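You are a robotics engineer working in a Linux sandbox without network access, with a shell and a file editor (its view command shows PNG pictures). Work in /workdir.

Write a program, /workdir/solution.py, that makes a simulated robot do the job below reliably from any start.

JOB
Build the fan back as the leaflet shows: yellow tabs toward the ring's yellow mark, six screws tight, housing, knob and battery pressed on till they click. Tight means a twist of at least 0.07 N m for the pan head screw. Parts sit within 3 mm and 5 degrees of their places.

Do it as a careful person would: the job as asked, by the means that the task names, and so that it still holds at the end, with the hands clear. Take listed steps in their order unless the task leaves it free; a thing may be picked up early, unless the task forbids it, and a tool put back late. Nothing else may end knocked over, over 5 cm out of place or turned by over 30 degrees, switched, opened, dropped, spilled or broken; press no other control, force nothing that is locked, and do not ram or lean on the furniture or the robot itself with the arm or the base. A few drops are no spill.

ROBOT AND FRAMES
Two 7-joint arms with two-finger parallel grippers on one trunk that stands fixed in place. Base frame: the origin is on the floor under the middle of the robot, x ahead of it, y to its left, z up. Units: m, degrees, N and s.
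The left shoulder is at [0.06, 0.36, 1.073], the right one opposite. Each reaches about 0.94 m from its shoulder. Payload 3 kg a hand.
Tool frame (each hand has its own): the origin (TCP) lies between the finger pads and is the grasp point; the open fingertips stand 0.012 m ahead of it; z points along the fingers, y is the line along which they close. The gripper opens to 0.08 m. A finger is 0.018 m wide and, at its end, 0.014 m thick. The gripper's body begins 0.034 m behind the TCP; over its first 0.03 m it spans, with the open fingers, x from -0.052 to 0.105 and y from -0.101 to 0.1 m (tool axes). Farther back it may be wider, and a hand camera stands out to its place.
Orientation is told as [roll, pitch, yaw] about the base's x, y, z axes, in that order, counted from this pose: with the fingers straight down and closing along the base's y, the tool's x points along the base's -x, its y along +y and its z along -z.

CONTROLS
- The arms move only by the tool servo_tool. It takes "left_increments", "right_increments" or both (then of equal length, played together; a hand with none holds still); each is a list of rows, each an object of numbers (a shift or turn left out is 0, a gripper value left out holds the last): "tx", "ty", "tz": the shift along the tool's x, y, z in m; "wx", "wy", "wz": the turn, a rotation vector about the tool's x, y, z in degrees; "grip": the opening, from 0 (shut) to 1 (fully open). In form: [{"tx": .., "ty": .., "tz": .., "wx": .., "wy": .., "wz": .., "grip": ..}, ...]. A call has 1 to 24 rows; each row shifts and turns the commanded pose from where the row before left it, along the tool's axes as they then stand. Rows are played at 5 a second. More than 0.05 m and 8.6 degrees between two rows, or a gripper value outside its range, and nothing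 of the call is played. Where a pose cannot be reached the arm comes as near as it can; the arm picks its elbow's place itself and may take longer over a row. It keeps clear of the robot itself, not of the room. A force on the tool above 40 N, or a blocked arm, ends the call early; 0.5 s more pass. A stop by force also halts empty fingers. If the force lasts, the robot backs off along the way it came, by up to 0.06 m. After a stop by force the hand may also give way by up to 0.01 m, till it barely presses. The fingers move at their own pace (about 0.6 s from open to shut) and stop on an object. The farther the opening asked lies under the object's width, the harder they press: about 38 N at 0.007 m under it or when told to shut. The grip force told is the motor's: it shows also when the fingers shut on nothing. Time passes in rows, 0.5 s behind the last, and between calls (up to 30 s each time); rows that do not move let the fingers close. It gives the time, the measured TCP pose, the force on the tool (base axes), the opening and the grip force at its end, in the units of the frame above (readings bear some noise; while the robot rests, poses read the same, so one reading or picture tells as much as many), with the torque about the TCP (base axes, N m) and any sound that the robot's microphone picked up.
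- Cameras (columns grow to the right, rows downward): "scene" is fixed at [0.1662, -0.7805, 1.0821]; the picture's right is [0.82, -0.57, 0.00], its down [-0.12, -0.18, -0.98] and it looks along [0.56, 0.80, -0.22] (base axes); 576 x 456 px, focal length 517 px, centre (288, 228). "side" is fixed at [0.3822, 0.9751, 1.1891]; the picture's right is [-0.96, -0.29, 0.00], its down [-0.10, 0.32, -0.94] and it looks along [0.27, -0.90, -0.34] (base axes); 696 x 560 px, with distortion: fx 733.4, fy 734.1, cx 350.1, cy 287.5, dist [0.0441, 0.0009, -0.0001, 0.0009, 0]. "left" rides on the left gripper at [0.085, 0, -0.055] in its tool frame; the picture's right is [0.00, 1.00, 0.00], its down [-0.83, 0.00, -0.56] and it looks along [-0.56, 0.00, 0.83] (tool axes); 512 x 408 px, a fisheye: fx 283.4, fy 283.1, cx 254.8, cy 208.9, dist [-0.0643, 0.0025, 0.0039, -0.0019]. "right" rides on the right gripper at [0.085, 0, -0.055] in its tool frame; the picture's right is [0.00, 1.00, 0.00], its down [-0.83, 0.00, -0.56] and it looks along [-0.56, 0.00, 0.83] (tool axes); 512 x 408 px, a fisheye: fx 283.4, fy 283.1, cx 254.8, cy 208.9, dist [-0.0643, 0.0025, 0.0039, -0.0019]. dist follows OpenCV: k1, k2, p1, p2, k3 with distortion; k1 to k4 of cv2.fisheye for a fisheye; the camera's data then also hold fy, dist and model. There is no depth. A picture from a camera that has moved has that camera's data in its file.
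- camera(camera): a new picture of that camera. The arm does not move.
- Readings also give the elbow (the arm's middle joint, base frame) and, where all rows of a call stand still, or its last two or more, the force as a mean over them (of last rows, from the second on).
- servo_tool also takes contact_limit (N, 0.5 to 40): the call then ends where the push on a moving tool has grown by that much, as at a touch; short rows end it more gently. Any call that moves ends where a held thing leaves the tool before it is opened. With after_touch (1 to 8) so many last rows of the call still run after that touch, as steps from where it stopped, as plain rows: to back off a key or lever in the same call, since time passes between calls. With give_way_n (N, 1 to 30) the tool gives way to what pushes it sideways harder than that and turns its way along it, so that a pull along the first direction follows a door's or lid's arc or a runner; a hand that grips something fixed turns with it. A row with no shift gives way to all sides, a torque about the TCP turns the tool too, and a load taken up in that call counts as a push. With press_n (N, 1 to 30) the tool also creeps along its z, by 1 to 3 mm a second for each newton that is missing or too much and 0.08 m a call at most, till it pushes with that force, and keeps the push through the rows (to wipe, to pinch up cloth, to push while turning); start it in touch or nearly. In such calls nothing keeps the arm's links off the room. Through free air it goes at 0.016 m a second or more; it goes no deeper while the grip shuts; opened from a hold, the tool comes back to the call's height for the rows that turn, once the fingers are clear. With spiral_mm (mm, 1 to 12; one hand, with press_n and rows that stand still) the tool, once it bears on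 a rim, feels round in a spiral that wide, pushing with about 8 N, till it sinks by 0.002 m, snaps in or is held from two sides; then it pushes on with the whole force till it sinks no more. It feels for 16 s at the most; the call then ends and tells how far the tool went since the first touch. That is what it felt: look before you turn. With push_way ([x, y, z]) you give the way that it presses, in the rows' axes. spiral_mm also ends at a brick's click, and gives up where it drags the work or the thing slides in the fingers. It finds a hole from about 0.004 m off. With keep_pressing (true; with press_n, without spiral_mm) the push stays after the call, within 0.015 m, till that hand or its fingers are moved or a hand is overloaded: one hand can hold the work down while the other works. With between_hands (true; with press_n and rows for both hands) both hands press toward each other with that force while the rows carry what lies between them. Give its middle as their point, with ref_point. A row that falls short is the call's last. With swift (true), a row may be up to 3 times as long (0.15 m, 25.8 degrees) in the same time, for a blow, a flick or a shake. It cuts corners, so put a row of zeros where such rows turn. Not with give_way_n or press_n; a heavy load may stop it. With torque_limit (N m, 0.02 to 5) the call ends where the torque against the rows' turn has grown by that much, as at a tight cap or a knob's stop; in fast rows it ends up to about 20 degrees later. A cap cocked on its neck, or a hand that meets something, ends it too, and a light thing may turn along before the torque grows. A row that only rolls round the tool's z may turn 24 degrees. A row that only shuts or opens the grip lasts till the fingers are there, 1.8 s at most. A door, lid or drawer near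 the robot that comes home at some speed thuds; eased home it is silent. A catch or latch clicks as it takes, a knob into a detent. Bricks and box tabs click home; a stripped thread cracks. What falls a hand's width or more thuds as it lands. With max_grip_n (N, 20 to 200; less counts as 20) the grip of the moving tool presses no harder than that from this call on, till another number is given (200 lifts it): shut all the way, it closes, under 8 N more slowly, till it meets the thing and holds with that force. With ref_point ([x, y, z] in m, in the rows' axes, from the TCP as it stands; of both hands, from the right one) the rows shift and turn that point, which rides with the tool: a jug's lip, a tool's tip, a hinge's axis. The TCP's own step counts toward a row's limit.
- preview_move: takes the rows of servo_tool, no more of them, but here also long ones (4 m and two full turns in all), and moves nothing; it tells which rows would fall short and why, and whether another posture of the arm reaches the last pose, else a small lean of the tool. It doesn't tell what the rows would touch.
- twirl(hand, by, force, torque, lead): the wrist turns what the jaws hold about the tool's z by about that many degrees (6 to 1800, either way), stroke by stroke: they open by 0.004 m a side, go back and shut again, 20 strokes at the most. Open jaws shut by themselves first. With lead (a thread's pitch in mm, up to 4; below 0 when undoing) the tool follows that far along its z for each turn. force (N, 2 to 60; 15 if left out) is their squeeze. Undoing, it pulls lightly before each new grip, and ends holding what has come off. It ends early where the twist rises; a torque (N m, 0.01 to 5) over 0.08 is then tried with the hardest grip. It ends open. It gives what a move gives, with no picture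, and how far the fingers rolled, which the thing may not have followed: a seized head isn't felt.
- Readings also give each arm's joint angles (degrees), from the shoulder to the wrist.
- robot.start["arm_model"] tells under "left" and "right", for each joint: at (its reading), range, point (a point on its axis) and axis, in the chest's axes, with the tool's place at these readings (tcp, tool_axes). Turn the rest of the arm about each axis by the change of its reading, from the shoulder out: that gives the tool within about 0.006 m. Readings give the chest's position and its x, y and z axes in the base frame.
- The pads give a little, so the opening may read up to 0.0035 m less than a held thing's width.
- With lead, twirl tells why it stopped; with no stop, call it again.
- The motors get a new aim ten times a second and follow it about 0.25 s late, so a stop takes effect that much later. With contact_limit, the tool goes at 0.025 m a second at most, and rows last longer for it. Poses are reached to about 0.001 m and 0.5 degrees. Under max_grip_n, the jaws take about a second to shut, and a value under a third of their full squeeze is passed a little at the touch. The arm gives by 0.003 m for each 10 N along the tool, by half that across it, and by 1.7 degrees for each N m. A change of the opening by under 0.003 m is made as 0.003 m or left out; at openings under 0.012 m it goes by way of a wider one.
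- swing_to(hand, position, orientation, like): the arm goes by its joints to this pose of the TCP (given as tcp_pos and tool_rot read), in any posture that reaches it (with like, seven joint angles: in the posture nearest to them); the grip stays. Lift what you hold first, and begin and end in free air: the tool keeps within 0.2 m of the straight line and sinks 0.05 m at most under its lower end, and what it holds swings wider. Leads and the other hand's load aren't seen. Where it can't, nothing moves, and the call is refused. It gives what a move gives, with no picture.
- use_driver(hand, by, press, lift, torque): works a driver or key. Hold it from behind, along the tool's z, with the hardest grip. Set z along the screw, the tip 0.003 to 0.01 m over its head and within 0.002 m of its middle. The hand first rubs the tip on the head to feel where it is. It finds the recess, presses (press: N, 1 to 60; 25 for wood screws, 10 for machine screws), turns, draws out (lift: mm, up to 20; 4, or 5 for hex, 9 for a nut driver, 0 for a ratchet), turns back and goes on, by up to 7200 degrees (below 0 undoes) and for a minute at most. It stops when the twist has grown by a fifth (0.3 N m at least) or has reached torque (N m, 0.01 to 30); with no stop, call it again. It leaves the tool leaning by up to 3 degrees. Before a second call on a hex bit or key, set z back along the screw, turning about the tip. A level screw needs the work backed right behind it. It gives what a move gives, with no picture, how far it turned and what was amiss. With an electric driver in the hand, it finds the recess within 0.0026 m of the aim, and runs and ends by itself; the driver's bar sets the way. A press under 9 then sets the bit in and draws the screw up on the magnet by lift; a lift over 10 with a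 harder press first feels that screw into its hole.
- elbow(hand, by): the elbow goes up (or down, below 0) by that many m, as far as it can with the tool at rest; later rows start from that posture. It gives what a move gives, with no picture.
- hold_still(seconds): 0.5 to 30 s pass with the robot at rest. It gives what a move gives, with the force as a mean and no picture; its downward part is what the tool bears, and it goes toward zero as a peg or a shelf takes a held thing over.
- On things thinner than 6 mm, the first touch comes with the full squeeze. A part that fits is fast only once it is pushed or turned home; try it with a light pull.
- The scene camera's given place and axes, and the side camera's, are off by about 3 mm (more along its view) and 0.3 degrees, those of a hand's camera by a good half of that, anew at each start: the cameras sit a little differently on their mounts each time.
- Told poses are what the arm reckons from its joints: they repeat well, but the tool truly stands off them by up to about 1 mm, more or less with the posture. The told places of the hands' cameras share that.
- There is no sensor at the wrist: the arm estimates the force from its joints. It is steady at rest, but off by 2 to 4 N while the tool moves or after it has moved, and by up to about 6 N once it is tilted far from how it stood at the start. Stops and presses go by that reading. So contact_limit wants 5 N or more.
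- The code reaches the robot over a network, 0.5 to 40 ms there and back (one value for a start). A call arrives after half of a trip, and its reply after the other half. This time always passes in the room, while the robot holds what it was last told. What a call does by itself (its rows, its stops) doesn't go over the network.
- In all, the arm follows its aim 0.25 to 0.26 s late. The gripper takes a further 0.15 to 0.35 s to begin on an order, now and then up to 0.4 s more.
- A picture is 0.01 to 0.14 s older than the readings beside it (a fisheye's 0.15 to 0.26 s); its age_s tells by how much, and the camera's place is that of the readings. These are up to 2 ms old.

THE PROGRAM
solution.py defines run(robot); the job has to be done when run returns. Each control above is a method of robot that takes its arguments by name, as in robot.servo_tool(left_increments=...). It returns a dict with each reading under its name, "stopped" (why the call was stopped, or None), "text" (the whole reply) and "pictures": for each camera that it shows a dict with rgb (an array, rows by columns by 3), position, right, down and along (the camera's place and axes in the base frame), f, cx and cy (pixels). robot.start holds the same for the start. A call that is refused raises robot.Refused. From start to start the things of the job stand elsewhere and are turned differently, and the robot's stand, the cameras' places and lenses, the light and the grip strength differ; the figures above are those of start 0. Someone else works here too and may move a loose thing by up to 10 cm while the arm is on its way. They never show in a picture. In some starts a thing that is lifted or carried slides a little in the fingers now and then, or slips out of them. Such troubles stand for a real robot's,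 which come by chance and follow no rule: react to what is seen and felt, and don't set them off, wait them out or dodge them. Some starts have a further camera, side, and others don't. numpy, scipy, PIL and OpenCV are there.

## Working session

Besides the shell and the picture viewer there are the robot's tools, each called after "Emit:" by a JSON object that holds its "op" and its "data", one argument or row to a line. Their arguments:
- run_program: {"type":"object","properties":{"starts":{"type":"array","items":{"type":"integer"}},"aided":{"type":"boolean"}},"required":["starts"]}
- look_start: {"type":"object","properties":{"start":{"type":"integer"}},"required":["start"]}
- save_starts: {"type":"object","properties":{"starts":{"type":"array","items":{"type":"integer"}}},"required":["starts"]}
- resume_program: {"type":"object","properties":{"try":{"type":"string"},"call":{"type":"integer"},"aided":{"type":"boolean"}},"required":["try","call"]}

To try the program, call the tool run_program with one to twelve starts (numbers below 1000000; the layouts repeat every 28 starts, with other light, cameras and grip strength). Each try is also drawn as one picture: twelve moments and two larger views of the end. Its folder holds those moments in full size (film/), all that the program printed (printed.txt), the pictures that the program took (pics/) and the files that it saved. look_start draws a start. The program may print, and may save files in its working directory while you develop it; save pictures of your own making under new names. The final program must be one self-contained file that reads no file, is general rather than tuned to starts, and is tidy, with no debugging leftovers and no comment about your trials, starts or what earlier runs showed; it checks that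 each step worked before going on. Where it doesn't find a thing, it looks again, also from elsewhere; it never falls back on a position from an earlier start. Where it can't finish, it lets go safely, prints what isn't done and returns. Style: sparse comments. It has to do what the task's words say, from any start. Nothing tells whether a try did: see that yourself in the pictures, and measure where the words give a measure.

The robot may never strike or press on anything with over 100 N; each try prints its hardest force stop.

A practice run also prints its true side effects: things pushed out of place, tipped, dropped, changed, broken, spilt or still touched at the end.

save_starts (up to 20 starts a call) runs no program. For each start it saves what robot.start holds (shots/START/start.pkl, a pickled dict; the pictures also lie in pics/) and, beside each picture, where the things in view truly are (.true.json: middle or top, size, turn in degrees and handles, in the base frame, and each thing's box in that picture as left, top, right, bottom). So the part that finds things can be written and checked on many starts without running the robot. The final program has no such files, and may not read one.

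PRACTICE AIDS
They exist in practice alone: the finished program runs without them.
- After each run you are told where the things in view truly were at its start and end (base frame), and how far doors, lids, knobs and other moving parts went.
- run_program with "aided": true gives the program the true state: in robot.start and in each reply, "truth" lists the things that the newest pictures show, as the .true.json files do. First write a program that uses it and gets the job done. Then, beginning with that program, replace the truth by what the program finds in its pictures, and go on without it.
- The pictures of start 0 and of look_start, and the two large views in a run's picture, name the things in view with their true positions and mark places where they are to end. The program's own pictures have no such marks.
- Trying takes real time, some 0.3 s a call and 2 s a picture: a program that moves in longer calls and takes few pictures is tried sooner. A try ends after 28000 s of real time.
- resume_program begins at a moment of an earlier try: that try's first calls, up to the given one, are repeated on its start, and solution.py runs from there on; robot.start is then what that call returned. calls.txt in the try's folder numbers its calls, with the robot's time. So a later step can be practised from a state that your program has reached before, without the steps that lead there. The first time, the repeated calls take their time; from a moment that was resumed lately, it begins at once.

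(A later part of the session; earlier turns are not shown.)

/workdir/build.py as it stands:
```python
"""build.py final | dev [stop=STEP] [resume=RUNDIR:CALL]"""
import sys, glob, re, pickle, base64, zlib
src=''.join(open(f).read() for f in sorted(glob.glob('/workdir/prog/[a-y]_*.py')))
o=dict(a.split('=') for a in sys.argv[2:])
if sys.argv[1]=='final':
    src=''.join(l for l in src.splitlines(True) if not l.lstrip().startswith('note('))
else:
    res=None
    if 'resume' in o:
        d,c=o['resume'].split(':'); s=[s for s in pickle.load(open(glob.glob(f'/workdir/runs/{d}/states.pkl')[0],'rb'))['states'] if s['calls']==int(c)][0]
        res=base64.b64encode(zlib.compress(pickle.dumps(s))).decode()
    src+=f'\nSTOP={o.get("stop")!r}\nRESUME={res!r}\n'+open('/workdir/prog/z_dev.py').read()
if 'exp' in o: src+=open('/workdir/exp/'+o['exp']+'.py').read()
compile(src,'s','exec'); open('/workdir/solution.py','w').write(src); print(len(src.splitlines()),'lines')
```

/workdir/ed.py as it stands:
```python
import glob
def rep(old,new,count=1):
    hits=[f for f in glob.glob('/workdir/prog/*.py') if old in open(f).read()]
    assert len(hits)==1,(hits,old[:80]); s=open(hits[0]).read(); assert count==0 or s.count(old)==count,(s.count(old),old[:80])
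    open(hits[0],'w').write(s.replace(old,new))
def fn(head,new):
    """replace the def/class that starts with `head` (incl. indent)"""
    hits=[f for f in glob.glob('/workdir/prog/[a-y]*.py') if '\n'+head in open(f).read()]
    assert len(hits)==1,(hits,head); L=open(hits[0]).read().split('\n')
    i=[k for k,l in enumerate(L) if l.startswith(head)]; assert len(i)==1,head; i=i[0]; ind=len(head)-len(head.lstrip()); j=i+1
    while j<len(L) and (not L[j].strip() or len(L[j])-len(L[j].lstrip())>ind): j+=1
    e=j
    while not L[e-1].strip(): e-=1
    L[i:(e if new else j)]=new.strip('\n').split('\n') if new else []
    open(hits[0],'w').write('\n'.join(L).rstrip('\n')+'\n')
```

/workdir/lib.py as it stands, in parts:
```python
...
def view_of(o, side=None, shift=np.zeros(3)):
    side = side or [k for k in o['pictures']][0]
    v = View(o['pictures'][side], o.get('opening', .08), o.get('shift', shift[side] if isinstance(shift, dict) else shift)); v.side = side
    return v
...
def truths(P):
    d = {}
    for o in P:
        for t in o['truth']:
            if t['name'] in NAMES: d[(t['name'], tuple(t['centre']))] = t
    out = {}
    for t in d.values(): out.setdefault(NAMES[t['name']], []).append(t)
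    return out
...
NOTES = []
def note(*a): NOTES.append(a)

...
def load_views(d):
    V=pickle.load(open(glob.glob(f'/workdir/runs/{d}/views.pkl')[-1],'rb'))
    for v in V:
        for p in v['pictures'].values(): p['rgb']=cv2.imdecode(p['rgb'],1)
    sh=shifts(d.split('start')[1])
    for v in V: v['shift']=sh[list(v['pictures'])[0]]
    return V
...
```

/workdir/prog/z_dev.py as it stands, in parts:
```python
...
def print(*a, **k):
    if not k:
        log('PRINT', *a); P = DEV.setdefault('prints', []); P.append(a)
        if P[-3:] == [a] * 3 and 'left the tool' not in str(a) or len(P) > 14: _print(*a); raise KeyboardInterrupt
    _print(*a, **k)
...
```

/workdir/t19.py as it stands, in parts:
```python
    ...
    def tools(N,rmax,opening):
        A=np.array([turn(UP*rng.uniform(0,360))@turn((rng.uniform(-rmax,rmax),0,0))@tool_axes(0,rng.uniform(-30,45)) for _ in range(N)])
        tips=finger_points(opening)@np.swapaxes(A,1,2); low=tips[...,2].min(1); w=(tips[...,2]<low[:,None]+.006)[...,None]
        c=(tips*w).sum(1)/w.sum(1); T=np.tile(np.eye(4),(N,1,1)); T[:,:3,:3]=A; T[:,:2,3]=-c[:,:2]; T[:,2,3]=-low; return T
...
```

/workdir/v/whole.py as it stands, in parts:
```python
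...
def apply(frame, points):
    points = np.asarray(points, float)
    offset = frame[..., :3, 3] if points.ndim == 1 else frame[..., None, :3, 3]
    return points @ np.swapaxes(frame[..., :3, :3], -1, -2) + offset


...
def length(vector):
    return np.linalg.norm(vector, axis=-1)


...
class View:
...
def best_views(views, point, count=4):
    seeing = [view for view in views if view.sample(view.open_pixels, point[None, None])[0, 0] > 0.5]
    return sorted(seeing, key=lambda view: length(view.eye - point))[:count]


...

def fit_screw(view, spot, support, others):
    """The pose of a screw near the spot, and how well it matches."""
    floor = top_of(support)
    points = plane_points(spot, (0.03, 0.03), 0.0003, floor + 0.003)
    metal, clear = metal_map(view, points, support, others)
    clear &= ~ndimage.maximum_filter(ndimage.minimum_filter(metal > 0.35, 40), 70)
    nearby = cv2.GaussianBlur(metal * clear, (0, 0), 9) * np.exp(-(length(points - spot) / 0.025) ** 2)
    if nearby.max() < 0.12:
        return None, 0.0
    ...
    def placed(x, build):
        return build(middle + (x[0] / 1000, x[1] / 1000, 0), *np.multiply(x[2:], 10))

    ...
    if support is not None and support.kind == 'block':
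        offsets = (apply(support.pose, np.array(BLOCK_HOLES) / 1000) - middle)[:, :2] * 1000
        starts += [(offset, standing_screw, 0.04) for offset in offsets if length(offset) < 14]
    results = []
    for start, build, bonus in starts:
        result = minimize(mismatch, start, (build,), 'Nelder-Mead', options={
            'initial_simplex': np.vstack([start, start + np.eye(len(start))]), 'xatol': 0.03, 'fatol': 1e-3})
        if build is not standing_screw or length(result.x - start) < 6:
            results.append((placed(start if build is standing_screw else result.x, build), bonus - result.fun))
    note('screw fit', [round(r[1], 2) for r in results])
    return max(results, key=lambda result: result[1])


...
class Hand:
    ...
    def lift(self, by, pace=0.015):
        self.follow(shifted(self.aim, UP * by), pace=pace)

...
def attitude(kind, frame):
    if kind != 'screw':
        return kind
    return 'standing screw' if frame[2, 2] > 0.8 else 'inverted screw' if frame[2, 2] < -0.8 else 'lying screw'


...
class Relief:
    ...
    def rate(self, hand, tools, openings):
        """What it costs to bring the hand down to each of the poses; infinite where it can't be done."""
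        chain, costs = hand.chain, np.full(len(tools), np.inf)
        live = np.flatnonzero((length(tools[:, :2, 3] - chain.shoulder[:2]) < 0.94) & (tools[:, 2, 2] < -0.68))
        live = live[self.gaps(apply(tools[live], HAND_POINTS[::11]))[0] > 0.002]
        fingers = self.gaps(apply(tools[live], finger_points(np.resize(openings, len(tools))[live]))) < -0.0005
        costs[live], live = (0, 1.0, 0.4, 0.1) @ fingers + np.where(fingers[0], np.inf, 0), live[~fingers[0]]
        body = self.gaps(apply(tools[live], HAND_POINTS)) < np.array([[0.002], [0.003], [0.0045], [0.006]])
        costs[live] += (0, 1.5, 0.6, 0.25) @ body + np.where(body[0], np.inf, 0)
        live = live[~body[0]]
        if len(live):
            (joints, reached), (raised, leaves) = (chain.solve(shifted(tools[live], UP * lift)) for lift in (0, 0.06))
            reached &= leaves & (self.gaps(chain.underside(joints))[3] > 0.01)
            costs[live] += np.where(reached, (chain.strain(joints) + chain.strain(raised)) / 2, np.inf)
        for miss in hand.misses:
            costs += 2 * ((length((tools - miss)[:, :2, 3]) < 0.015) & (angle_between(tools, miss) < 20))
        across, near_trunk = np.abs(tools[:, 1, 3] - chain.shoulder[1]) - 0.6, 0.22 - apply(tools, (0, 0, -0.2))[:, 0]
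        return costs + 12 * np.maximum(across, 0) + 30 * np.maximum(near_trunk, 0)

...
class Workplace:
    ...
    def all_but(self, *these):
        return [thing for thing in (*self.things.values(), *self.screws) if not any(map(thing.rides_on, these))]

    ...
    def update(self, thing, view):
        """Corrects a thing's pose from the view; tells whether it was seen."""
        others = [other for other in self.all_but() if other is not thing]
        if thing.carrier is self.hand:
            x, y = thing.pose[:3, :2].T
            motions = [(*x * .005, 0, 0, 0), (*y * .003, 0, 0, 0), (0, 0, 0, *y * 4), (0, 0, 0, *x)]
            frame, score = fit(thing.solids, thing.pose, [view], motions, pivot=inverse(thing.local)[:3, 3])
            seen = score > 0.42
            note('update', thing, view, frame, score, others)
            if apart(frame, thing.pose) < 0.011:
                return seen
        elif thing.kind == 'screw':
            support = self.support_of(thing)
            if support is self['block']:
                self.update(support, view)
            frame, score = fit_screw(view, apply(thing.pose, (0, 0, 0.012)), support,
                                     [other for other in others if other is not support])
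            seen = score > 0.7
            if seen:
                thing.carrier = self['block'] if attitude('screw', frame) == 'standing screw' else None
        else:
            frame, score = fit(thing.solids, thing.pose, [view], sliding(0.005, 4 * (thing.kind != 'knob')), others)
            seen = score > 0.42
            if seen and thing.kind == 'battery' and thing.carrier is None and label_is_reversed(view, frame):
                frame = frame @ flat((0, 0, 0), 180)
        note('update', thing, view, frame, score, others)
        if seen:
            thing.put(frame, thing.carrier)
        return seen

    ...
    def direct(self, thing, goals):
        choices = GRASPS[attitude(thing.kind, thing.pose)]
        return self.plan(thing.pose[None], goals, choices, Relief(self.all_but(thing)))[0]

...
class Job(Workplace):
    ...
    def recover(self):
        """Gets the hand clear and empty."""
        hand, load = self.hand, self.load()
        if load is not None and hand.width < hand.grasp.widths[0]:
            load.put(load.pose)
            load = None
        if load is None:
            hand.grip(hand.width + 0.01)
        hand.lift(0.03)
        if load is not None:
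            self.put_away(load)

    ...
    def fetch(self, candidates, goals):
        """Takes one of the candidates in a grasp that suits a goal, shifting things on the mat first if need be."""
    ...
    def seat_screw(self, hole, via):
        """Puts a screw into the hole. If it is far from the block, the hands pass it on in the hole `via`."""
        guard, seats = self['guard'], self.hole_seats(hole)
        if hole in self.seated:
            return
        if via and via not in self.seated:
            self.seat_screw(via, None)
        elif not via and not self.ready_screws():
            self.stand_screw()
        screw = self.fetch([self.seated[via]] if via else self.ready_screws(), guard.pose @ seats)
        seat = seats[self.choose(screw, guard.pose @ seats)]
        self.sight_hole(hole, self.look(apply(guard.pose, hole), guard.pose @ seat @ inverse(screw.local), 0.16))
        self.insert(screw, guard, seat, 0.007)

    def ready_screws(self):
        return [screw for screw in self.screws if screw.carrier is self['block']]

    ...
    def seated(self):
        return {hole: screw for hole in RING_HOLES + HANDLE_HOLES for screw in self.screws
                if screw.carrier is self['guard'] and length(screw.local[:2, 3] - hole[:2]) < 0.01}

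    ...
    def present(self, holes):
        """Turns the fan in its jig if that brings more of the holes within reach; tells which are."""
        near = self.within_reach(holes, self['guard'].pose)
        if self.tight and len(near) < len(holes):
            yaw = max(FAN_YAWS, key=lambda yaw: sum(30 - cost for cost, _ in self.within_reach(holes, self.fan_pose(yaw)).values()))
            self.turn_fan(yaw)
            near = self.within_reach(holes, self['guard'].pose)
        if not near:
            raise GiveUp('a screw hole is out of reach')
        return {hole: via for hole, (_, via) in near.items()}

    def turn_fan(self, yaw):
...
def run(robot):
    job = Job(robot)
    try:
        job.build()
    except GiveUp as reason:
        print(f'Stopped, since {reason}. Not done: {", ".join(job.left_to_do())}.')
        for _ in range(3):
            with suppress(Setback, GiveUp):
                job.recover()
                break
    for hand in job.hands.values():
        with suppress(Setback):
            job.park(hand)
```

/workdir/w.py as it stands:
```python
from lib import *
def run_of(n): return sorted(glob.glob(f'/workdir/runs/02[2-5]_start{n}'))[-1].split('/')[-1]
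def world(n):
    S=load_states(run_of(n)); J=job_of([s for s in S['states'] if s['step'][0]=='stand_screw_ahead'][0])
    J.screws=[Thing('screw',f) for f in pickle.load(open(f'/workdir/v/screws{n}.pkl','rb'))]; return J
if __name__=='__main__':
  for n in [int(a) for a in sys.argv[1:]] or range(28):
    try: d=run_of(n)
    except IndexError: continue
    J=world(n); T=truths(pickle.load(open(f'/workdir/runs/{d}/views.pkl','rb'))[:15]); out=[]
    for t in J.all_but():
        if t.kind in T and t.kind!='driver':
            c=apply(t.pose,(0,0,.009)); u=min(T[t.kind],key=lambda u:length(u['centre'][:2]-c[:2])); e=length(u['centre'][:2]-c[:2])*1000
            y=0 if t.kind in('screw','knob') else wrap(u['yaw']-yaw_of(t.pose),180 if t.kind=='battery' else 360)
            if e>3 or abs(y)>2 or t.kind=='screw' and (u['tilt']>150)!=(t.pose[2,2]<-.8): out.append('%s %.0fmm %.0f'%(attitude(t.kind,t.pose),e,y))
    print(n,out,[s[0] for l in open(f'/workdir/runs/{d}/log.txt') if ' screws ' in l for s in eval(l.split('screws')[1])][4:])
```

```bash
cd /workdir && export OMP_NUM_THREADS=1 OPENBLAS_NUM_THREADS=1 && python - <<'E'
from ed import *
rep("""        return {hole: via for hole, (_, via) in near.items()}
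""","""        limit = 7 if len(near) == len(holes) and max(cost for cost, _ in near.values()) < 7 else 4
        easiest = sorted(near, key=lambda hole: near[hole][0])[:2]
        return {hole: via for hole, (cost, via) in near.items() if cost < limit or hole in easiest}
""")
rep("""        if self.tight and len(near) < len(holes):
""","""        if self.tight and sum(cost < 7 for cost, _ in near.values()) < len(holes):
""")
rep("""        screw = self.fetch([self.seated[via]] if via else self.ready_screws(), guard.pose @ seats)
""","""        if via and self.direct(self.seated[via], guard.pose @ seats).hand is None:
            return
        screw = self.fetch([self.seated[via]] if via else self.ready_screws(), guard.pose @ seats)
""")
rep("""        across, near_trunk = np.abs(tools[:, 1, 3] - chain.shoulder[1]) - 0.6, 0.22 - apply(tools, (0, 0, -0.2))[:, 0]
        return costs + 12 * np.maximum(across, 0) + 30 * np.maximum(near_trunk, 0)""","""        wrists = apply(tools, (0, 0, -0.25))[:, :2]
        room = np.minimum(wrists[:, 0] - 0.1, length(wrists - chain.shoulder[:2] * (1, -1)) - 0.22)
        costs += np.where(room > 0, 30 * np.maximum(0.09 - room, 0), np.inf)
        return costs + 12 * np.maximum(np.abs(tools[:, 1, 3] - chain.shoulder[1]) - 0.6, 0)""")
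rep("def fit_screw(view, spot, support, others):","def fit_screw(view, spot, support, others, likely='lying screw'):")
rep("""            results.append((placed(start if build is standing_screw else result.x, build), bonus - result.fun))
    note('screw fit', [round(r[1], 2) for r in results])
    return max(results, key=lambda result: result[1])""","""            results.append((placed(start if build is standing_screw else result.x, build), bonus - result.fun))
    note('screw fit', [round(r[1], 2) for r in results])
    return max(results, key=lambda result: result[1] + 0.03 * (attitude('screw', result[0]) == likely))""")
rep("""                                     [other for other in others if other is not support])""","""                                     [other for other in others if other is not support], attitude('screw', thing.pose))""")
rep("""        hand.lift(0.03)
        if load is not None:""","""        with suppress(Setback):
            hand.lift(0.03)
        if load is not None:""")
E
cat > t28.py <<'E'
# lying vs inverted scores in the survey views against the truth
from lib import *
import w
for n in (21,22,20,4):
    d=sorted(glob.glob(f'runs/02[345]_start{n}'))[-1].split('/')[1]; V=load_views(d); J=w.world(n); views=[view_of(o) for o in V]
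    for t in truths(V)['screw']:
        c=np.array(t['centre']); out=[]
        for v in best_views(views,c):
            NOTES.clear(); f,s=fit_screw(v,c,None,[x for x in J.all_but() if x.kind!='screw'])
            if NOTES: r=NOTES[-1][1]; out.append('%.2f/%.2f'%(max(r[:2]),r[2]))
        print(n,t.get('tilt'),*out)
E
python t28.py; python dry.py 8 14
```

```text
21 79 0.94/0.75 0.92/0.77 0.91/0.75 0.91/0.81
21 79 0.95/0.70 0.89/0.72 0.94/0.70 0.94/0.70
21 79 0.91/0.75 0.92/0.77 0.92/0.72 0.92/0.73
21 79 0.90/0.82 0.90/0.80 0.93/0.75 0.91/0.76
21 180 0.77/0.84 0.79/0.89 0.80/0.86 0.86/0.89
21 79 0.92/0.74 0.92/0.68 0.91/0.74 0.92/0.63
22 79 0.90/0.80 0.91/0.78 0.89/0.71 0.93/0.86
22 80 0.92/0.74 0.81/0.88 0.92/0.77 0.93/0.73
22 79 0.91/0.80 0.79/0.82 0.92/0.68 0.92/0.69
22 79 0.93/0.81 0.94/0.72 0.90/0.58 0.91/0.60
22 80 0.94/0.78 0.92/0.77 0.92/0.88 0.90/0.66
22 180 0.79/0.85 0.80/0.84 0.82/0.88 0.85/0.88
20 79 0.92/0.74 0.91/0.79 0.91/0.71 0.90/0.70
20 80 0.92/0.68 0.91/0.75 0.88/0.81 0.89/0.82
20 79 0.89/0.83 0.90/0.75 0.91/0.81 0.87/0.78
20 80 0.93/0.77 0.91/0.82 0.91/0.70 0.88/0.79
20 79 0.92/0.80 0.88/0.71 0.88/0.77
20 79 0.89/0.82 0.91/0.68 0.90/0.68 0.91/0.71
4 80 0.89/0.76 0.87/0.83 0.89/0.83 0.89/0.68
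4 79 0.92/0.74 0.82/0.89 0.93/0.75 0.83/0.77
4 80 0.91/0.77 0.92/0.81 0.91/0.80 0.90/0.69
4 80 0.94/0.73 0.90/0.81 0.75/0.68 0.92/0.69
4 80 0.92/0.72 0.90/0.73 0.90/0.72 0.90/0.72
4 79 0.95/0.80 0.94/0.66 0.62/0.58 0.89/0.61
14 [0.55 0.05] cpu 78s sim 1033s short 0: lyR0.8 ~lyR4.7 lyR0.2 ~lyR3.6 lyR0.3 ~lyR7.3 lyR1.8 ~lyR6.0 lyR2.4 ~lyR7.3 lyL2.4 v guL0.0 stL1.1 stL1.1 stL1.8 stR2.4 drR0.0 haR2.7 stR0.7 stR0.7 drR0.0 hoR0.8 knR1.0 baR0.8
8 [0.46 0.05] cpu 149s sim 1027s short 0: lyR0.7 lyR2.0 lyL6.2 v ~lyL6.7 lyR2.2 v ~lyR14.4 lyL4.6 v ~lyL14.6 lyL4.4 guL0.2 stL1.1 stL1.0 stL1.8 stR2.5 drR0.0 haL1.7 v stL0.8 stL0.7 drL0.6 hoR1.5 v knL0.9 v baL1.0
```

```bash
cd /workdir && python build.py dev && rm -rf keep/prog_037 && cp -r prog keep/prog_037
```

```text
1995 lines
```

Emit:
{"op": "run_program", "data": {
  "starts": [112,113,117,120,127,129,130,135],
  "aided": true
}}

```text
start 112: the program ran to its end; ended at 1556 s after 1067 calls; force stops 0; side effects: none; picture: runs/037_start112/film.png
truly, at the start (base frame, m): domed wire guard middle [0.808, 0.411, 0.787], turned -180.0 degrees; short carry handle middle [0.865, -0.112, 0.773], turned -21.0 degrees; pan head screw middle [0.567, 0.01, 0.754], turned 154.0 degrees; pan head screw middle [0.632, -0.154, 0.754], turned 29.0 degrees; pan head screw middle [0.638, -0.191, 0.754], turned 96.0 degrees; pan head screw middle [0.788, -0.244, 0.753], turned 118.0 degrees; pan head screw middle [0.737, -0.242, 0.754], turned -119.0 degrees; pan head screw middle [0.696, -0.225, 0.754], turned 43.0 degrees; control housing middle [0.779, -0.341, 0.766], turned -62.0 degrees; ribbed speed knob middle [0.639, -0.291, 0.758], turned 11.0 degrees; small battery middle [0.666, -0.363, 0.772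], turned 30.0 degrees; rim ring middle [0.755, 0.1, 0.778], turned -90.0 degrees; electric cross screwdriver middle [0.879, -0.233, 0.909], turned -90.0 degrees; cross screwdriver middle [0.88, -0.316, 0.851], turned -90.0 degrees; way bar (green end pushed in: it drives in; red: o middle [0.874, -0.233, 0.858], slid to 0.005 (shut -0.005, open 0.005); electric cross screwdriver shaft middle [0.88, -0.233, 0.805], turned to -0.0 degrees (shut 0.0, open 360.0)
truly, at the end (base frame, m): domed wire guard middle [0.756, 0.1, 0.822], turned 45.0 degrees; short carry handle middle [0.593, -0.123, 0.768], turned 120.0 degrees; pan head screw middle [0.756, 0.23, 0.788], turned -92.0 degrees; pan head screw middle [0.71, -0.165, 0.771], turned 163.0 degrees; pan head screw middle [0.626, 0.1, 0.788], turned -80.0 degrees; pan head screw middle [0.74, -0.165, 0.771], turned -175.0 degrees; pan head screw middle [0.886, 0.101, 0.788], turned 102.0 degrees; pan head screw middle [0.756, -0.03, 0.788], turned -29.0 degrees; control housing middle [0.779, -0.341, 0.766], turned -62.0 degrees; ribbed speed knob middle [0.639, -0.291, 0.758], turned 11.0 degrees; small battery middle [0.666, -0.363, 0.772], turned 30.0 degrees; cross screwdriver middle [0.88, -0.316, 0.851], turned -90.0 degrees; way bar (green end pushed in: it drives in; red: o middle [0.876, -0.232, 0.859], slid to 0.005 (shut -0.005, open 0.005); electric cross screwdriver middle [0.882, -0.233, 0.909], turned -90.0 degrees; electric cross screwdriver shaft middle [0.88, -0.232, 0.805], turned to -9993.6 degrees (shut 0.0, open 360.0)
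truly, parts that move: way bar (green end pushed in: it drives in; red: o slides from -5 (shut) to 5 (open) mm: 5 at the start, 5 to 5 on the way, 5 at the end; electric cross screwdriver shaft turns from 0 (shut) to 360 (open) degrees: -0 at the start, -9993.6 to -0 on the way, -9993.6 at the end
mount: the handle is not where it should be
mount: the handle is not where it should be
mount: the grasp on the handle failed
mount: the handle is not where it should be
mount: the handle is not where it should be
mount: the handle is not where it should be

start 113: the program ran to its end; ended at 1668 s after 1187 calls; force stops 0; side effects: none; picture: runs/037_start113/film.png
truly, at the start (base frame, m): domed wire guard middle [0.781, 0.404, 0.787], turned 130.0 degrees; short carry handle middle [0.896, -0.17, 0.773], turned -131.0 degrees; pan head screw middle [0.559, 0.002, 0.754], turned 110.0 degrees; pan head screw middle [0.638, -0.126, 0.753], turned 176.0 degrees; pan head screw middle [0.578, -0.135, 0.754], turned -165.0 degrees; pan head screw middle [0.621, -0.404, 0.754], turned 77.0 degrees; pan head screw middle [0.788, -0.18, 0.754], turned -41.0 degrees; pan head screw middle [0.585, -0.227, 0.753], turned 1.0 degrees; control housing middle [0.788, -0.343, 0.766], turned 57.0 degrees; ribbed speed knob middle [0.797, -0.216, 0.758], turned 2.0 degrees; small battery middle [0.619, -0.311, 0.772], turned 118.0 degrees; rim ring middle [0.755, 0.05, 0.778], turned -90.0 degrees; electric cross screwdriver middle [0.879, -0.283, 0.909], turned -90.0 degrees; cross screwdriver middle [0.88, -0.366, 0.851], turned -90.0 degrees; way bar (green end pushed in: it drives in; red: o middle [0.874, -0.283, 0.858], slid to 0.005 (shut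 -0.005, open 0.005); electric cross screwdriver shaft middle [0.88, -0.283, 0.805], turned to -0.0 degrees (shut 0.0, open 360.0)
truly, at the end (base frame, m): domed wire guard middle [0.755, 0.049, 0.822], turned -90.0 degrees; short carry handle middle [0.756, 0.13, 0.878], turned -90.0 degrees; pan head screw middle [0.847, 0.141, 0.788], turned -66.0 degrees; pan head screw middle [0.709, 0.119, 0.853], turned 126.0 degrees; pan head screw middle [0.801, 0.119, 0.853], turned -160.0 degrees; pan head screw middle [0.664, -0.042, 0.788], turned -90.0 degrees; pan head screw middle [0.847, -0.042, 0.788], turned 65.0 degrees; control housing middle [0.755, 0.036, 0.86], turned -90.0 degrees; ribbed speed knob middle [0.755, 0.073, 0.876], turned 139.0 degrees; small battery middle [0.755, 0.015, 0.889], turned -90.0 degrees
truly, parts that move: way bar (green end pushed in: it drives in; red: o slides from -5 (shut) to 5 (open) mm: 5 at the start, 5 to 5 on the way, 5 at the end; electric cross screwdriver shaft turns from 0 (shut) to 360 (open) degrees: -0 at the start, -15203.8 to -0 on the way, -15203.7 at the end
mount: the grasp on the guard failed

start 117: the program ran to its end; ended at 1470 s after 1053 calls; force stops 0; side effects: none; picture: runs/037_start117/film.png
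truly, at the start (base frame, m): domed wire guard middle [0.585, 0.438, 0.787], turned -5.0 degrees; short carry handle middle [0.777, -0.109, 0.773], turned 94.0 degrees; pan head screw middle [0.648, -0.078, 0.754], turned 155.0 degrees; pan head screw middle [0.476, -0.127, 0.754], turned 88.0 degrees; pan head screw middle [0.803, -0.031, 0.754], turned 179.0 degrees; pan head screw middle [0.484, -0.225, 0.753], turned -101.0 degrees; pan head screw middle [0.637, -0.116, 0.754], turned 42.0 degrees; pan head screw middle [0.404, -0.137, 0.754], turned -2.0 degrees; control housing middle [0.622, -0.256, 0.766], turned -53.0 degrees; ribbed speed knob middle [0.48, -0.08, 0.758], turned -40.0 degrees; small battery middle [0.467, -0.322, 0.772], turned 112.0 degrees; electric cross screwdriver middle [0.729, -0.233, 0.909], turned -90.0 degrees; cross screwdriver middle [0.73, -0.316, 0.851], turned -90.0 degrees; way bar (green end pushed in: it drives in; red: o middle [0.724, -0.233, 0.858], slid to 0.005 (shut -0.005, open 0.005); electric cross screwdriver shaft middle [0.73, -0.233, 0.805], turned to -0.0 degrees (shut 0.0, open 360.0); rim ring middle [0.605, 0.1, 0.778], turned -90.0 degrees
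truly, at the end (base frame, m): domed wire guard middle [0.605, 0.099, 0.822], turned -90.0 degrees; short carry handle middle [0.606, 0.18, 0.878], turned -90.0 degrees; pan head screw middle [0.559, 0.169, 0.853], turned -130.0 degrees; pan head screw middle [0.697, 0.007, 0.788], turned 2.0 degrees; pan head screw middle [0.514, 0.191, 0.788], turned 144.0 degrees; pan head screw middle [0.651, 0.169, 0.853], turned 169.0 degrees; pan head screw middle [0.514, 0.007, 0.788], turned -35.0 degrees; pan head screw middle [0.697, 0.191, 0.788], turned -113.0 degrees; control housing middle [0.605, 0.086, 0.86], turned -90.0 degrees; ribbed speed knob middle [0.605, 0.123, 0.876], turned -22.0 degrees; small battery middle [0.605, 0.065, 0.889], turned -90.0 degrees
truly, parts that move: way bar (green end pushed in: it drives in; red: o slides from -5 (shut) to 5 (open) mm: 5 at the start, 5 to 5 on the way, 5 at the end; electric cross screwdriver shaft turns from 0 (shut) to 360 (open) degrees: -0 at the start, -15053.6 to -0 on the way, -15053.6 at the end

start 120: the program ran to its end; ended at 1786 s after 1181 calls; force stops 0; side effects: none; picture: runs/037_start120/film.png
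truly, at the start (base frame, m): domed wire guard middle [0.468, 0.426, 0.787], turned 30.0 degrees; short carry handle middle [0.537, -0.15, 0.773], turned -95.0 degrees; pan head screw middle [0.335, -0.185, 0.754], turned 144.0 degrees; pan head screw middle [0.33, -0.309, 0.754], turned 111.0 degrees; pan head screw middle [0.355, -0.242, 0.754], turned -63.0 degrees; pan head screw middle [0.305, -0.347, 0.754], turned -70.0 degrees; pan head screw middle [0.639, -0.206, 0.754], turned -153.0 degrees; pan head screw middle [0.305, -0.418, 0.754], turned 75.0 degrees; control housing middle [0.474, -0.326, 0.766], turned -83.0 degrees; ribbed speed knob middle [0.273, -0.146, 0.758], turned 27.0 degrees; small battery middle [0.389, -0.326, 0.772], turned -90.0 degrees; electric cross screwdriver middle [0.579, -0.283, 0.909], turned -90.0 degrees; cross screwdriver middle [0.58, -0.366, 0.851], turned -90.0 degrees; way bar (green end pushed in: it drives in; red: o middle [0.574, -0.283, 0.858], slid to 0.005 (shut -0.005, open 0.005); rim ring middle [0.455, 0.05, 0.778], turned -90.0 degrees; electric cross screwdriver shaft middle [0.58, -0.283, 0.805], turned to -0.0 degrees (shut 0.0, open 360.0)
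truly, at the end (base frame, m): domed wire guard middle [0.453, 0.05, 0.822], turned -90.0 degrees; short carry handle middle [0.453, 0.131, 0.878], turned -90.0 degrees; pan head screw middle [0.361, 0.142, 0.788], turned -15.0 degrees; pan head screw middle [0.545, -0.041, 0.788], turned -131.0 degrees; pan head screw middle [0.498, 0.12, 0.853], turned -40.0 degrees; pan head screw middle [0.406, 0.12, 0.853], turned -169.0 degrees; pan head screw middle [0.361, -0.042, 0.788], turned -153.0 degrees; pan head screw middle [0.545, 0.142, 0.788], turned 125.0 degrees; control housing middle [0.453, 0.037, 0.86], turned -90.0 degrees; ribbed speed knob middle [0.453, 0.074, 0.876], turned -54.0 degrees; small battery middle [0.453, 0.016, 0.889], turned -90.0 degrees; cross screwdriver middle [0.58, -0.366, 0.851], turned -90.0 degrees
truly, parts that move: way bar (green end pushed in: it drives in; red: o slides from -5 (shut) to 5 (open) mm: 5 at the start, 5 to 5 on the way, 5 at the end; electric cross screwdriver shaft turns from 0 (shut) to 360 (open) degrees: -0 at the start, -15247.9 to -0 on the way, -15247.9 at the end
stand_screw_ahead: the grasp on the screw failed

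start 127: the program ran to its end; ended at 1407 s after 961 calls; force stops 0; side effects: none; picture: runs/037_start127/film.png
truly, at the start (base frame, m): domed wire guard middle [0.602, 0.585, 0.787], turned 15.0 degrees; short carry handle middle [0.654, -0.015, 0.773], turned 163.0 degrees; pan head screw middle [0.613, -0.306, 0.754], turned -154.0 degrees; pan head screw middle [0.794, 0.032, 0.754], turned 163.0 degrees; pan head screw middle [0.439, -0.228, 0.754], turned -53.0 degrees; pan head screw middle [0.518, -0.207, 0.754], turned -20.0 degrees; pan head screw middle [0.722, 0.008, 0.754], turned -18.0 degrees; pan head screw middle [0.594, -0.275, 0.754], turned 33.0 degrees; control housing middle [0.608, -0.179, 0.766], turned -89.0 degrees; ribbed speed knob middle [0.505, 0.01, 0.758], turned 78.0 degrees; small battery middle [0.483, -0.09, 0.772], turned -46.0 degrees; cross screwdriver middle [0.73, -0.216, 0.851], turned -90.0 degrees; electric cross screwdriver middle [0.729, -0.133, 0.909], turned -90.0 degrees; way bar (green end pushed in: it drives in; red: o middle [0.724, -0.133, 0.858], slid to 0.005 (shut -0.005, open 0.005); rim ring middle [0.605, 0.2, 0.778], turned -90.0 degrees; electric cross screwdriver shaft middle [0.73, -0.133, 0.805], turned to -0.0 degrees (shut 0.0, open 360.0)
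truly, at the end (base frame, m): domed wire guard middle [0.606, 0.2, 0.822], turned -90.0 degrees; short carry handle middle [0.654, -0.015, 0.773], turned 163.0 degrees; pan head screw middle [0.59, -0.005, 0.771], turned 26.0 degrees; pan head screw middle [0.56, -0.005, 0.771], turned -85.0 degrees; pan head screw middle [0.561, 0.208, 0.846], turned -122.0 degrees; pan head screw middle [0.698, 0.291, 0.792], turned 60.0 degrees; control housing middle [0.608, -0.179, 0.766], turned -89.0 degrees; ribbed speed knob middle [0.505, 0.01, 0.758], turned 78.0 degrees; small battery middle [0.483, -0.09, 0.772], turned -46.0 degrees; leaflet middle [0.954, 0.273, 0.883], turned -92.0 degrees; rim ring middle [0.606, 0.2, 0.778], turned -90.0 degrees
truly, parts that move: way bar (green end pushed in: it drives in; red: o slides from -5 (shut) to 5 (open) mm: 5 at the start, 5 to 5 on the way, 5 at the end; electric cross screwdriver shaft turns from 0 (shut) to 360 (open) degrees: -0 at the start, -0 to -0 on the way, -0 at the end
stand_screw_ahead: stopped (right hand): the held thing left the tool; the commanded pose is now the measured one
stand_screw_ahead: stopped in row 1 (left hand): the held thing left the tool; the commanded pose is now the measured one
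seat_screw: stopped (left hand): the held thing left the tool; the commanded pose is now the measured one
seat_screw: not to be seen: a screw
seat_screw: not to be seen: a screw
seat_screw: not to be seen: a screw

start 129: the program ran to its end; ended at 1609 s after 1095 calls; force stops 0; side effects: none; picture: runs/037_start129/film.png
truly, at the start (base frame, m): domed wire guard middle [0.524, 0.419, 0.787], turned 9.0 degrees; short carry handle middle [0.63, -0.156, 0.773], turned -131.0 degrees; pan head screw middle [0.601, -0.239, 0.754], turned 30.0 degrees; pan head screw middle [0.488, -0.253, 0.754], turned -35.0 degrees; pan head screw middle [0.461, -0.345, 0.754], turned -92.0 degrees; pan head screw middle [0.74, -0.038, 0.753], turned 5.0 degrees; pan head screw middle [0.728, -0.139, 0.754], turned -19.0 degrees; pan head screw middle [0.398, -0.287, 0.753], turned -108.0 degrees; control housing middle [0.566, -0.35, 0.766], turned -106.0 degrees; ribbed speed knob middle [0.373, -0.328, 0.758], turned 162.0 degrees; small battery middle [0.439, -0.162, 0.772], turned 81.0 degrees; electric cross screwdriver middle [0.679, -0.283, 0.909], turned -90.0 degrees; cross screwdriver middle [0.68, -0.366, 0.851], turned -90.0 degrees; way bar (green end pushed in: it drives in; red: o middle [0.674, -0.283, 0.858], slid to 0.005 (shut -0.005, open 0.005); electric cross screwdriver shaft middle [0.68, -0.283, 0.805], turned to -0.0 degrees (shut 0.0, open 360.0); rim ring middle [0.555, 0.05, 0.778], turned -90.0 degrees
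truly, at the end (base frame, m): domed wire guard middle [0.557, 0.05, 0.822], turned -90.0 degrees; short carry handle middle [0.558, 0.13, 0.878], turned -90.0 degrees; pan head screw middle [0.465, 0.142, 0.788], turned 177.0 degrees; pan head screw middle [0.603, 0.12, 0.853], turned 14.0 degrees; pan head screw middle [0.465, -0.042, 0.788], turned -34.0 degrees; pan head screw middle [0.511, 0.12, 0.853], turned -96.0 degrees; pan head screw middle [0.649, 0.142, 0.788], turned 135.0 degrees; pan head screw middle [0.649, -0.042, 0.788], turned -23.0 degrees; control housing middle [0.557, 0.037, 0.86], turned -90.0 degrees; ribbed speed knob middle [0.557, 0.074, 0.876], turned 71.0 degrees; small battery middle [0.557, 0.016, 0.889], turned -90.0 degrees
truly, parts that move: way bar (green end pushed in: it drives in; red: o slides from -5 (shut) to 5 (open) mm: 5 at the start, 5 to 5 on the way, 5 at the end; electric cross screwdriver shaft turns from 0 (shut) to 360 (open) degrees: -0 at the start, -15244.8 to -0 on the way, -15244.8 at the end
stand_screw_ahead: stopped in row 7 (right hand): the held thing left the tool; the commanded pose is now the measured one

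start 130: the program ran to its end; ended at 1347 s after 910 calls; force stops 1, the hardest at 40 N; side effects: none; picture: runs/037_start130/film.png
truly, at the start (base frame, m): domed wire guard middle [0.702, 0.404, 0.787], turned 163.0 degrees; short carry handle middle [0.736, -0.223, 0.773], turned -86.0 degrees; pan head screw middle [0.504, -0.2, 0.754], turned -70.0 degrees; pan head screw middle [0.481, -0.333, 0.754], turned 48.0 degrees; pan head screw middle [0.464, -0.19, 0.754], turned -79.0 degrees; pan head screw middle [0.846, -0.167, 0.754], turned -165.0 degrees; pan head screw middle [0.508, -0.294, 0.753], turned -160.0 degrees; pan head screw middle [0.471, -0.295, 0.754], turned -125.0 degrees; control housing middle [0.66, -0.402, 0.766], turned -85.0 degrees; ribbed speed knob middle [0.856, -0.059, 0.758], turned -166.0 degrees; small battery middle [0.57, -0.388, 0.772], turned 151.0 degrees; electric cross screwdriver middle [0.779, -0.333, 0.909], turned -90.0 degrees; way bar (green end pushed in: it drives in; red: o middle [0.774, -0.333, 0.858], slid to 0.005 (shut -0.005, open 0.005); cross screwdriver middle [0.78, -0.416, 0.851], turned -90.0 degrees; electric cross screwdriver shaft middle [0.78, -0.333, 0.805], turned to -0.0 degrees (shut 0.0, open 360.0); rim ring middle [0.655, 0.0, 0.778], turned -90.0 degrees
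truly, at the end (base frame, m): domed wire guard middle [0.656, -0.001, 0.822], turned -90.0 degrees; short carry handle middle [0.736, -0.223, 0.773], turned -86.0 degrees; pan head screw middle [0.748, -0.093, 0.792], turned 151.0 degrees; pan head screw middle [0.64, -0.205, 0.771], turned -116.0 degrees; pan head screw middle [0.749, 0.091, 0.792], turned 148.0 degrees; pan head screw middle [0.61, -0.205, 0.771], turned 125.0 degrees; pan head screw middle [0.564, -0.092, 0.792], turned -162.0 degrees; pan head screw middle [0.601, -0.022, 0.846], turned -165.0 degrees; control housing middle [0.66, -0.402, 0.766], turned -85.0 degrees; ribbed speed knob middle [0.856, -0.059, 0.758], turned -166.0 degrees; small battery middle [0.57, -0.388, 0.772], turned 151.0 degrees; leaflet middle [0.996, -0.013, 0.883], turned -90.0 degrees; rim ring middle [0.657, -0.001, 0.778], turned -90.0 degrees; way bar (green end pushed in: it drives in; red: o middle [0.774, -0.333, 0.858], slid to 0.005 (shut -0.005, open 0.005); electric cross screwdriver shaft middle [0.78, -0.333, 0.805], turned to -0.0 degrees (shut 0.0, open 360.0); electric cross screwdriver middle [0.779, -0.333, 0.909], turned -90.0 degrees
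truly, parts that move: way bar (green end pushed in: it drives in; red: o slides from -5 (shut) to 5 (open) mm: 5 at the start, 5 to 5 on the way, 5 at the end; electric cross screwdriver shaft turns from 0 (shut) to 360 (open) degrees: -0 at the start, -0 to -0 on the way, -0 at the end
stand_screw_ahead: the grasp on the screw failed
stand_screw_ahead: stopped (right hand): the held thing left the tool; the commanded pose is now the measured one
seat_screw: stopped (right hand): the held thing left the tool; the commanded pose is now the measured one
seat_screw: not to be seen: a screw
seat_screw: not to be seen: a screw
seat_screw: not to be seen: a screw

start 135: the program ran to its end; ended at 2067 s after 1456 calls; force stops 2, the hardest at 67 N; side effects: none; picture: runs/037_start135/film.png
truly, at the start (base frame, m): domed wire guard middle [0.64, 0.508, 0.787], turned 26.0 degrees; short carry handle middle [0.677, -0.092, 0.773], turned -89.0 degrees; pan head screw middle [0.771, -0.121, 0.754], turned -17.0 degrees; pan head screw middle [0.559, -0.27, 0.754], turned -143.0 degrees; pan head screw middle [0.573, -0.305, 0.753], turned -107.0 degrees; pan head screw middle [0.727, -0.147, 0.754], turned 77.0 degrees; pan head screw middle [0.468, -0.114, 0.754], turned -116.0 degrees; pan head screw middle [0.496, -0.188, 0.753], turned -180.0 degrees; control housing middle [0.654, -0.373, 0.766], turned 75.0 degrees; ribbed speed knob middle [0.447, -0.233, 0.758], turned 52.0 degrees; small battery middle [0.636, -0.227, 0.772], turned -163.0 degrees; rim ring middle [0.605, 0.1, 0.778], turned -90.0 degrees; electric cross screwdriver middle [0.729, -0.233, 0.909], turned -90.0 degrees; cross screwdriver middle [0.73, -0.316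, 0.851], turned -90.0 degrees; way bar (green end pushed in: it drives in; red: o middle [0.724, -0.233, 0.858], slid to 0.005 (shut -0.005, open 0.005); electric cross screwdriver shaft middle [0.73, -0.233, 0.805], turned to -0.0 degrees (shut 0.0, open 360.0)
truly, at the end (base frame, m): domed wire guard middle [0.607, 0.1, 0.822], turned -90.0 degrees; short carry handle middle [0.608, 0.181, 0.878], turned -90.0 degrees; pan head screw middle [0.561, 0.171, 0.857], turned 10.0 degrees; pan head screw middle [0.653, 0.17, 0.857], turned -47.0 degrees; pan head screw middle [0.699, 0.192, 0.788], turned 143.0 degrees; pan head screw middle [0.515, 0.192, 0.788], turned 133.0 degrees; pan head screw middle [0.698, 0.008, 0.788], turned 64.0 degrees; pan head screw middle [0.514, 0.009, 0.788], turned 69.0 degrees; control housing middle [0.654, -0.373, 0.766], turned 75.0 degrees; ribbed speed knob middle [0.447, -0.233, 0.758], turned 52.0 degrees; small battery middle [0.63, -0.257, 0.772], turned -161.0 degrees; rim ring middle [0.607, 0.1, 0.778], turned -90.0 degrees; leaflet middle [0.925, 0.033, 0.883], turned -85.0 degrees
truly, parts that move: way bar (green end pushed in: it drives in; red: o slides from -5 (shut) to 5 (open) mm: 5 at the start, 5 to 5 on the way, 5 at the end; electric cross screwdriver shaft turns from 0 (shut) to 360 (open) degrees: -0 at the start, -10705.2 to -0 on the way, -10705.2 at the end
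stand_screw_ahead: the grasp on the screw failed
tighten: there is no screw in the hole
tighten: stopped in row 6 (right hand): the force on the tool passed its limit at 67 N (the readings are from after the stop); the commanded pose is now the measured one
tighten: stopped in row 6 (right hand): the force on the tool passed its limit at 47 N (the readings are from after the stop); the commanded pose is now the measured one
tighten: not to be seen: a screw
tighten: not to be seen: a screw
tighten: not to be seen: a screw
```

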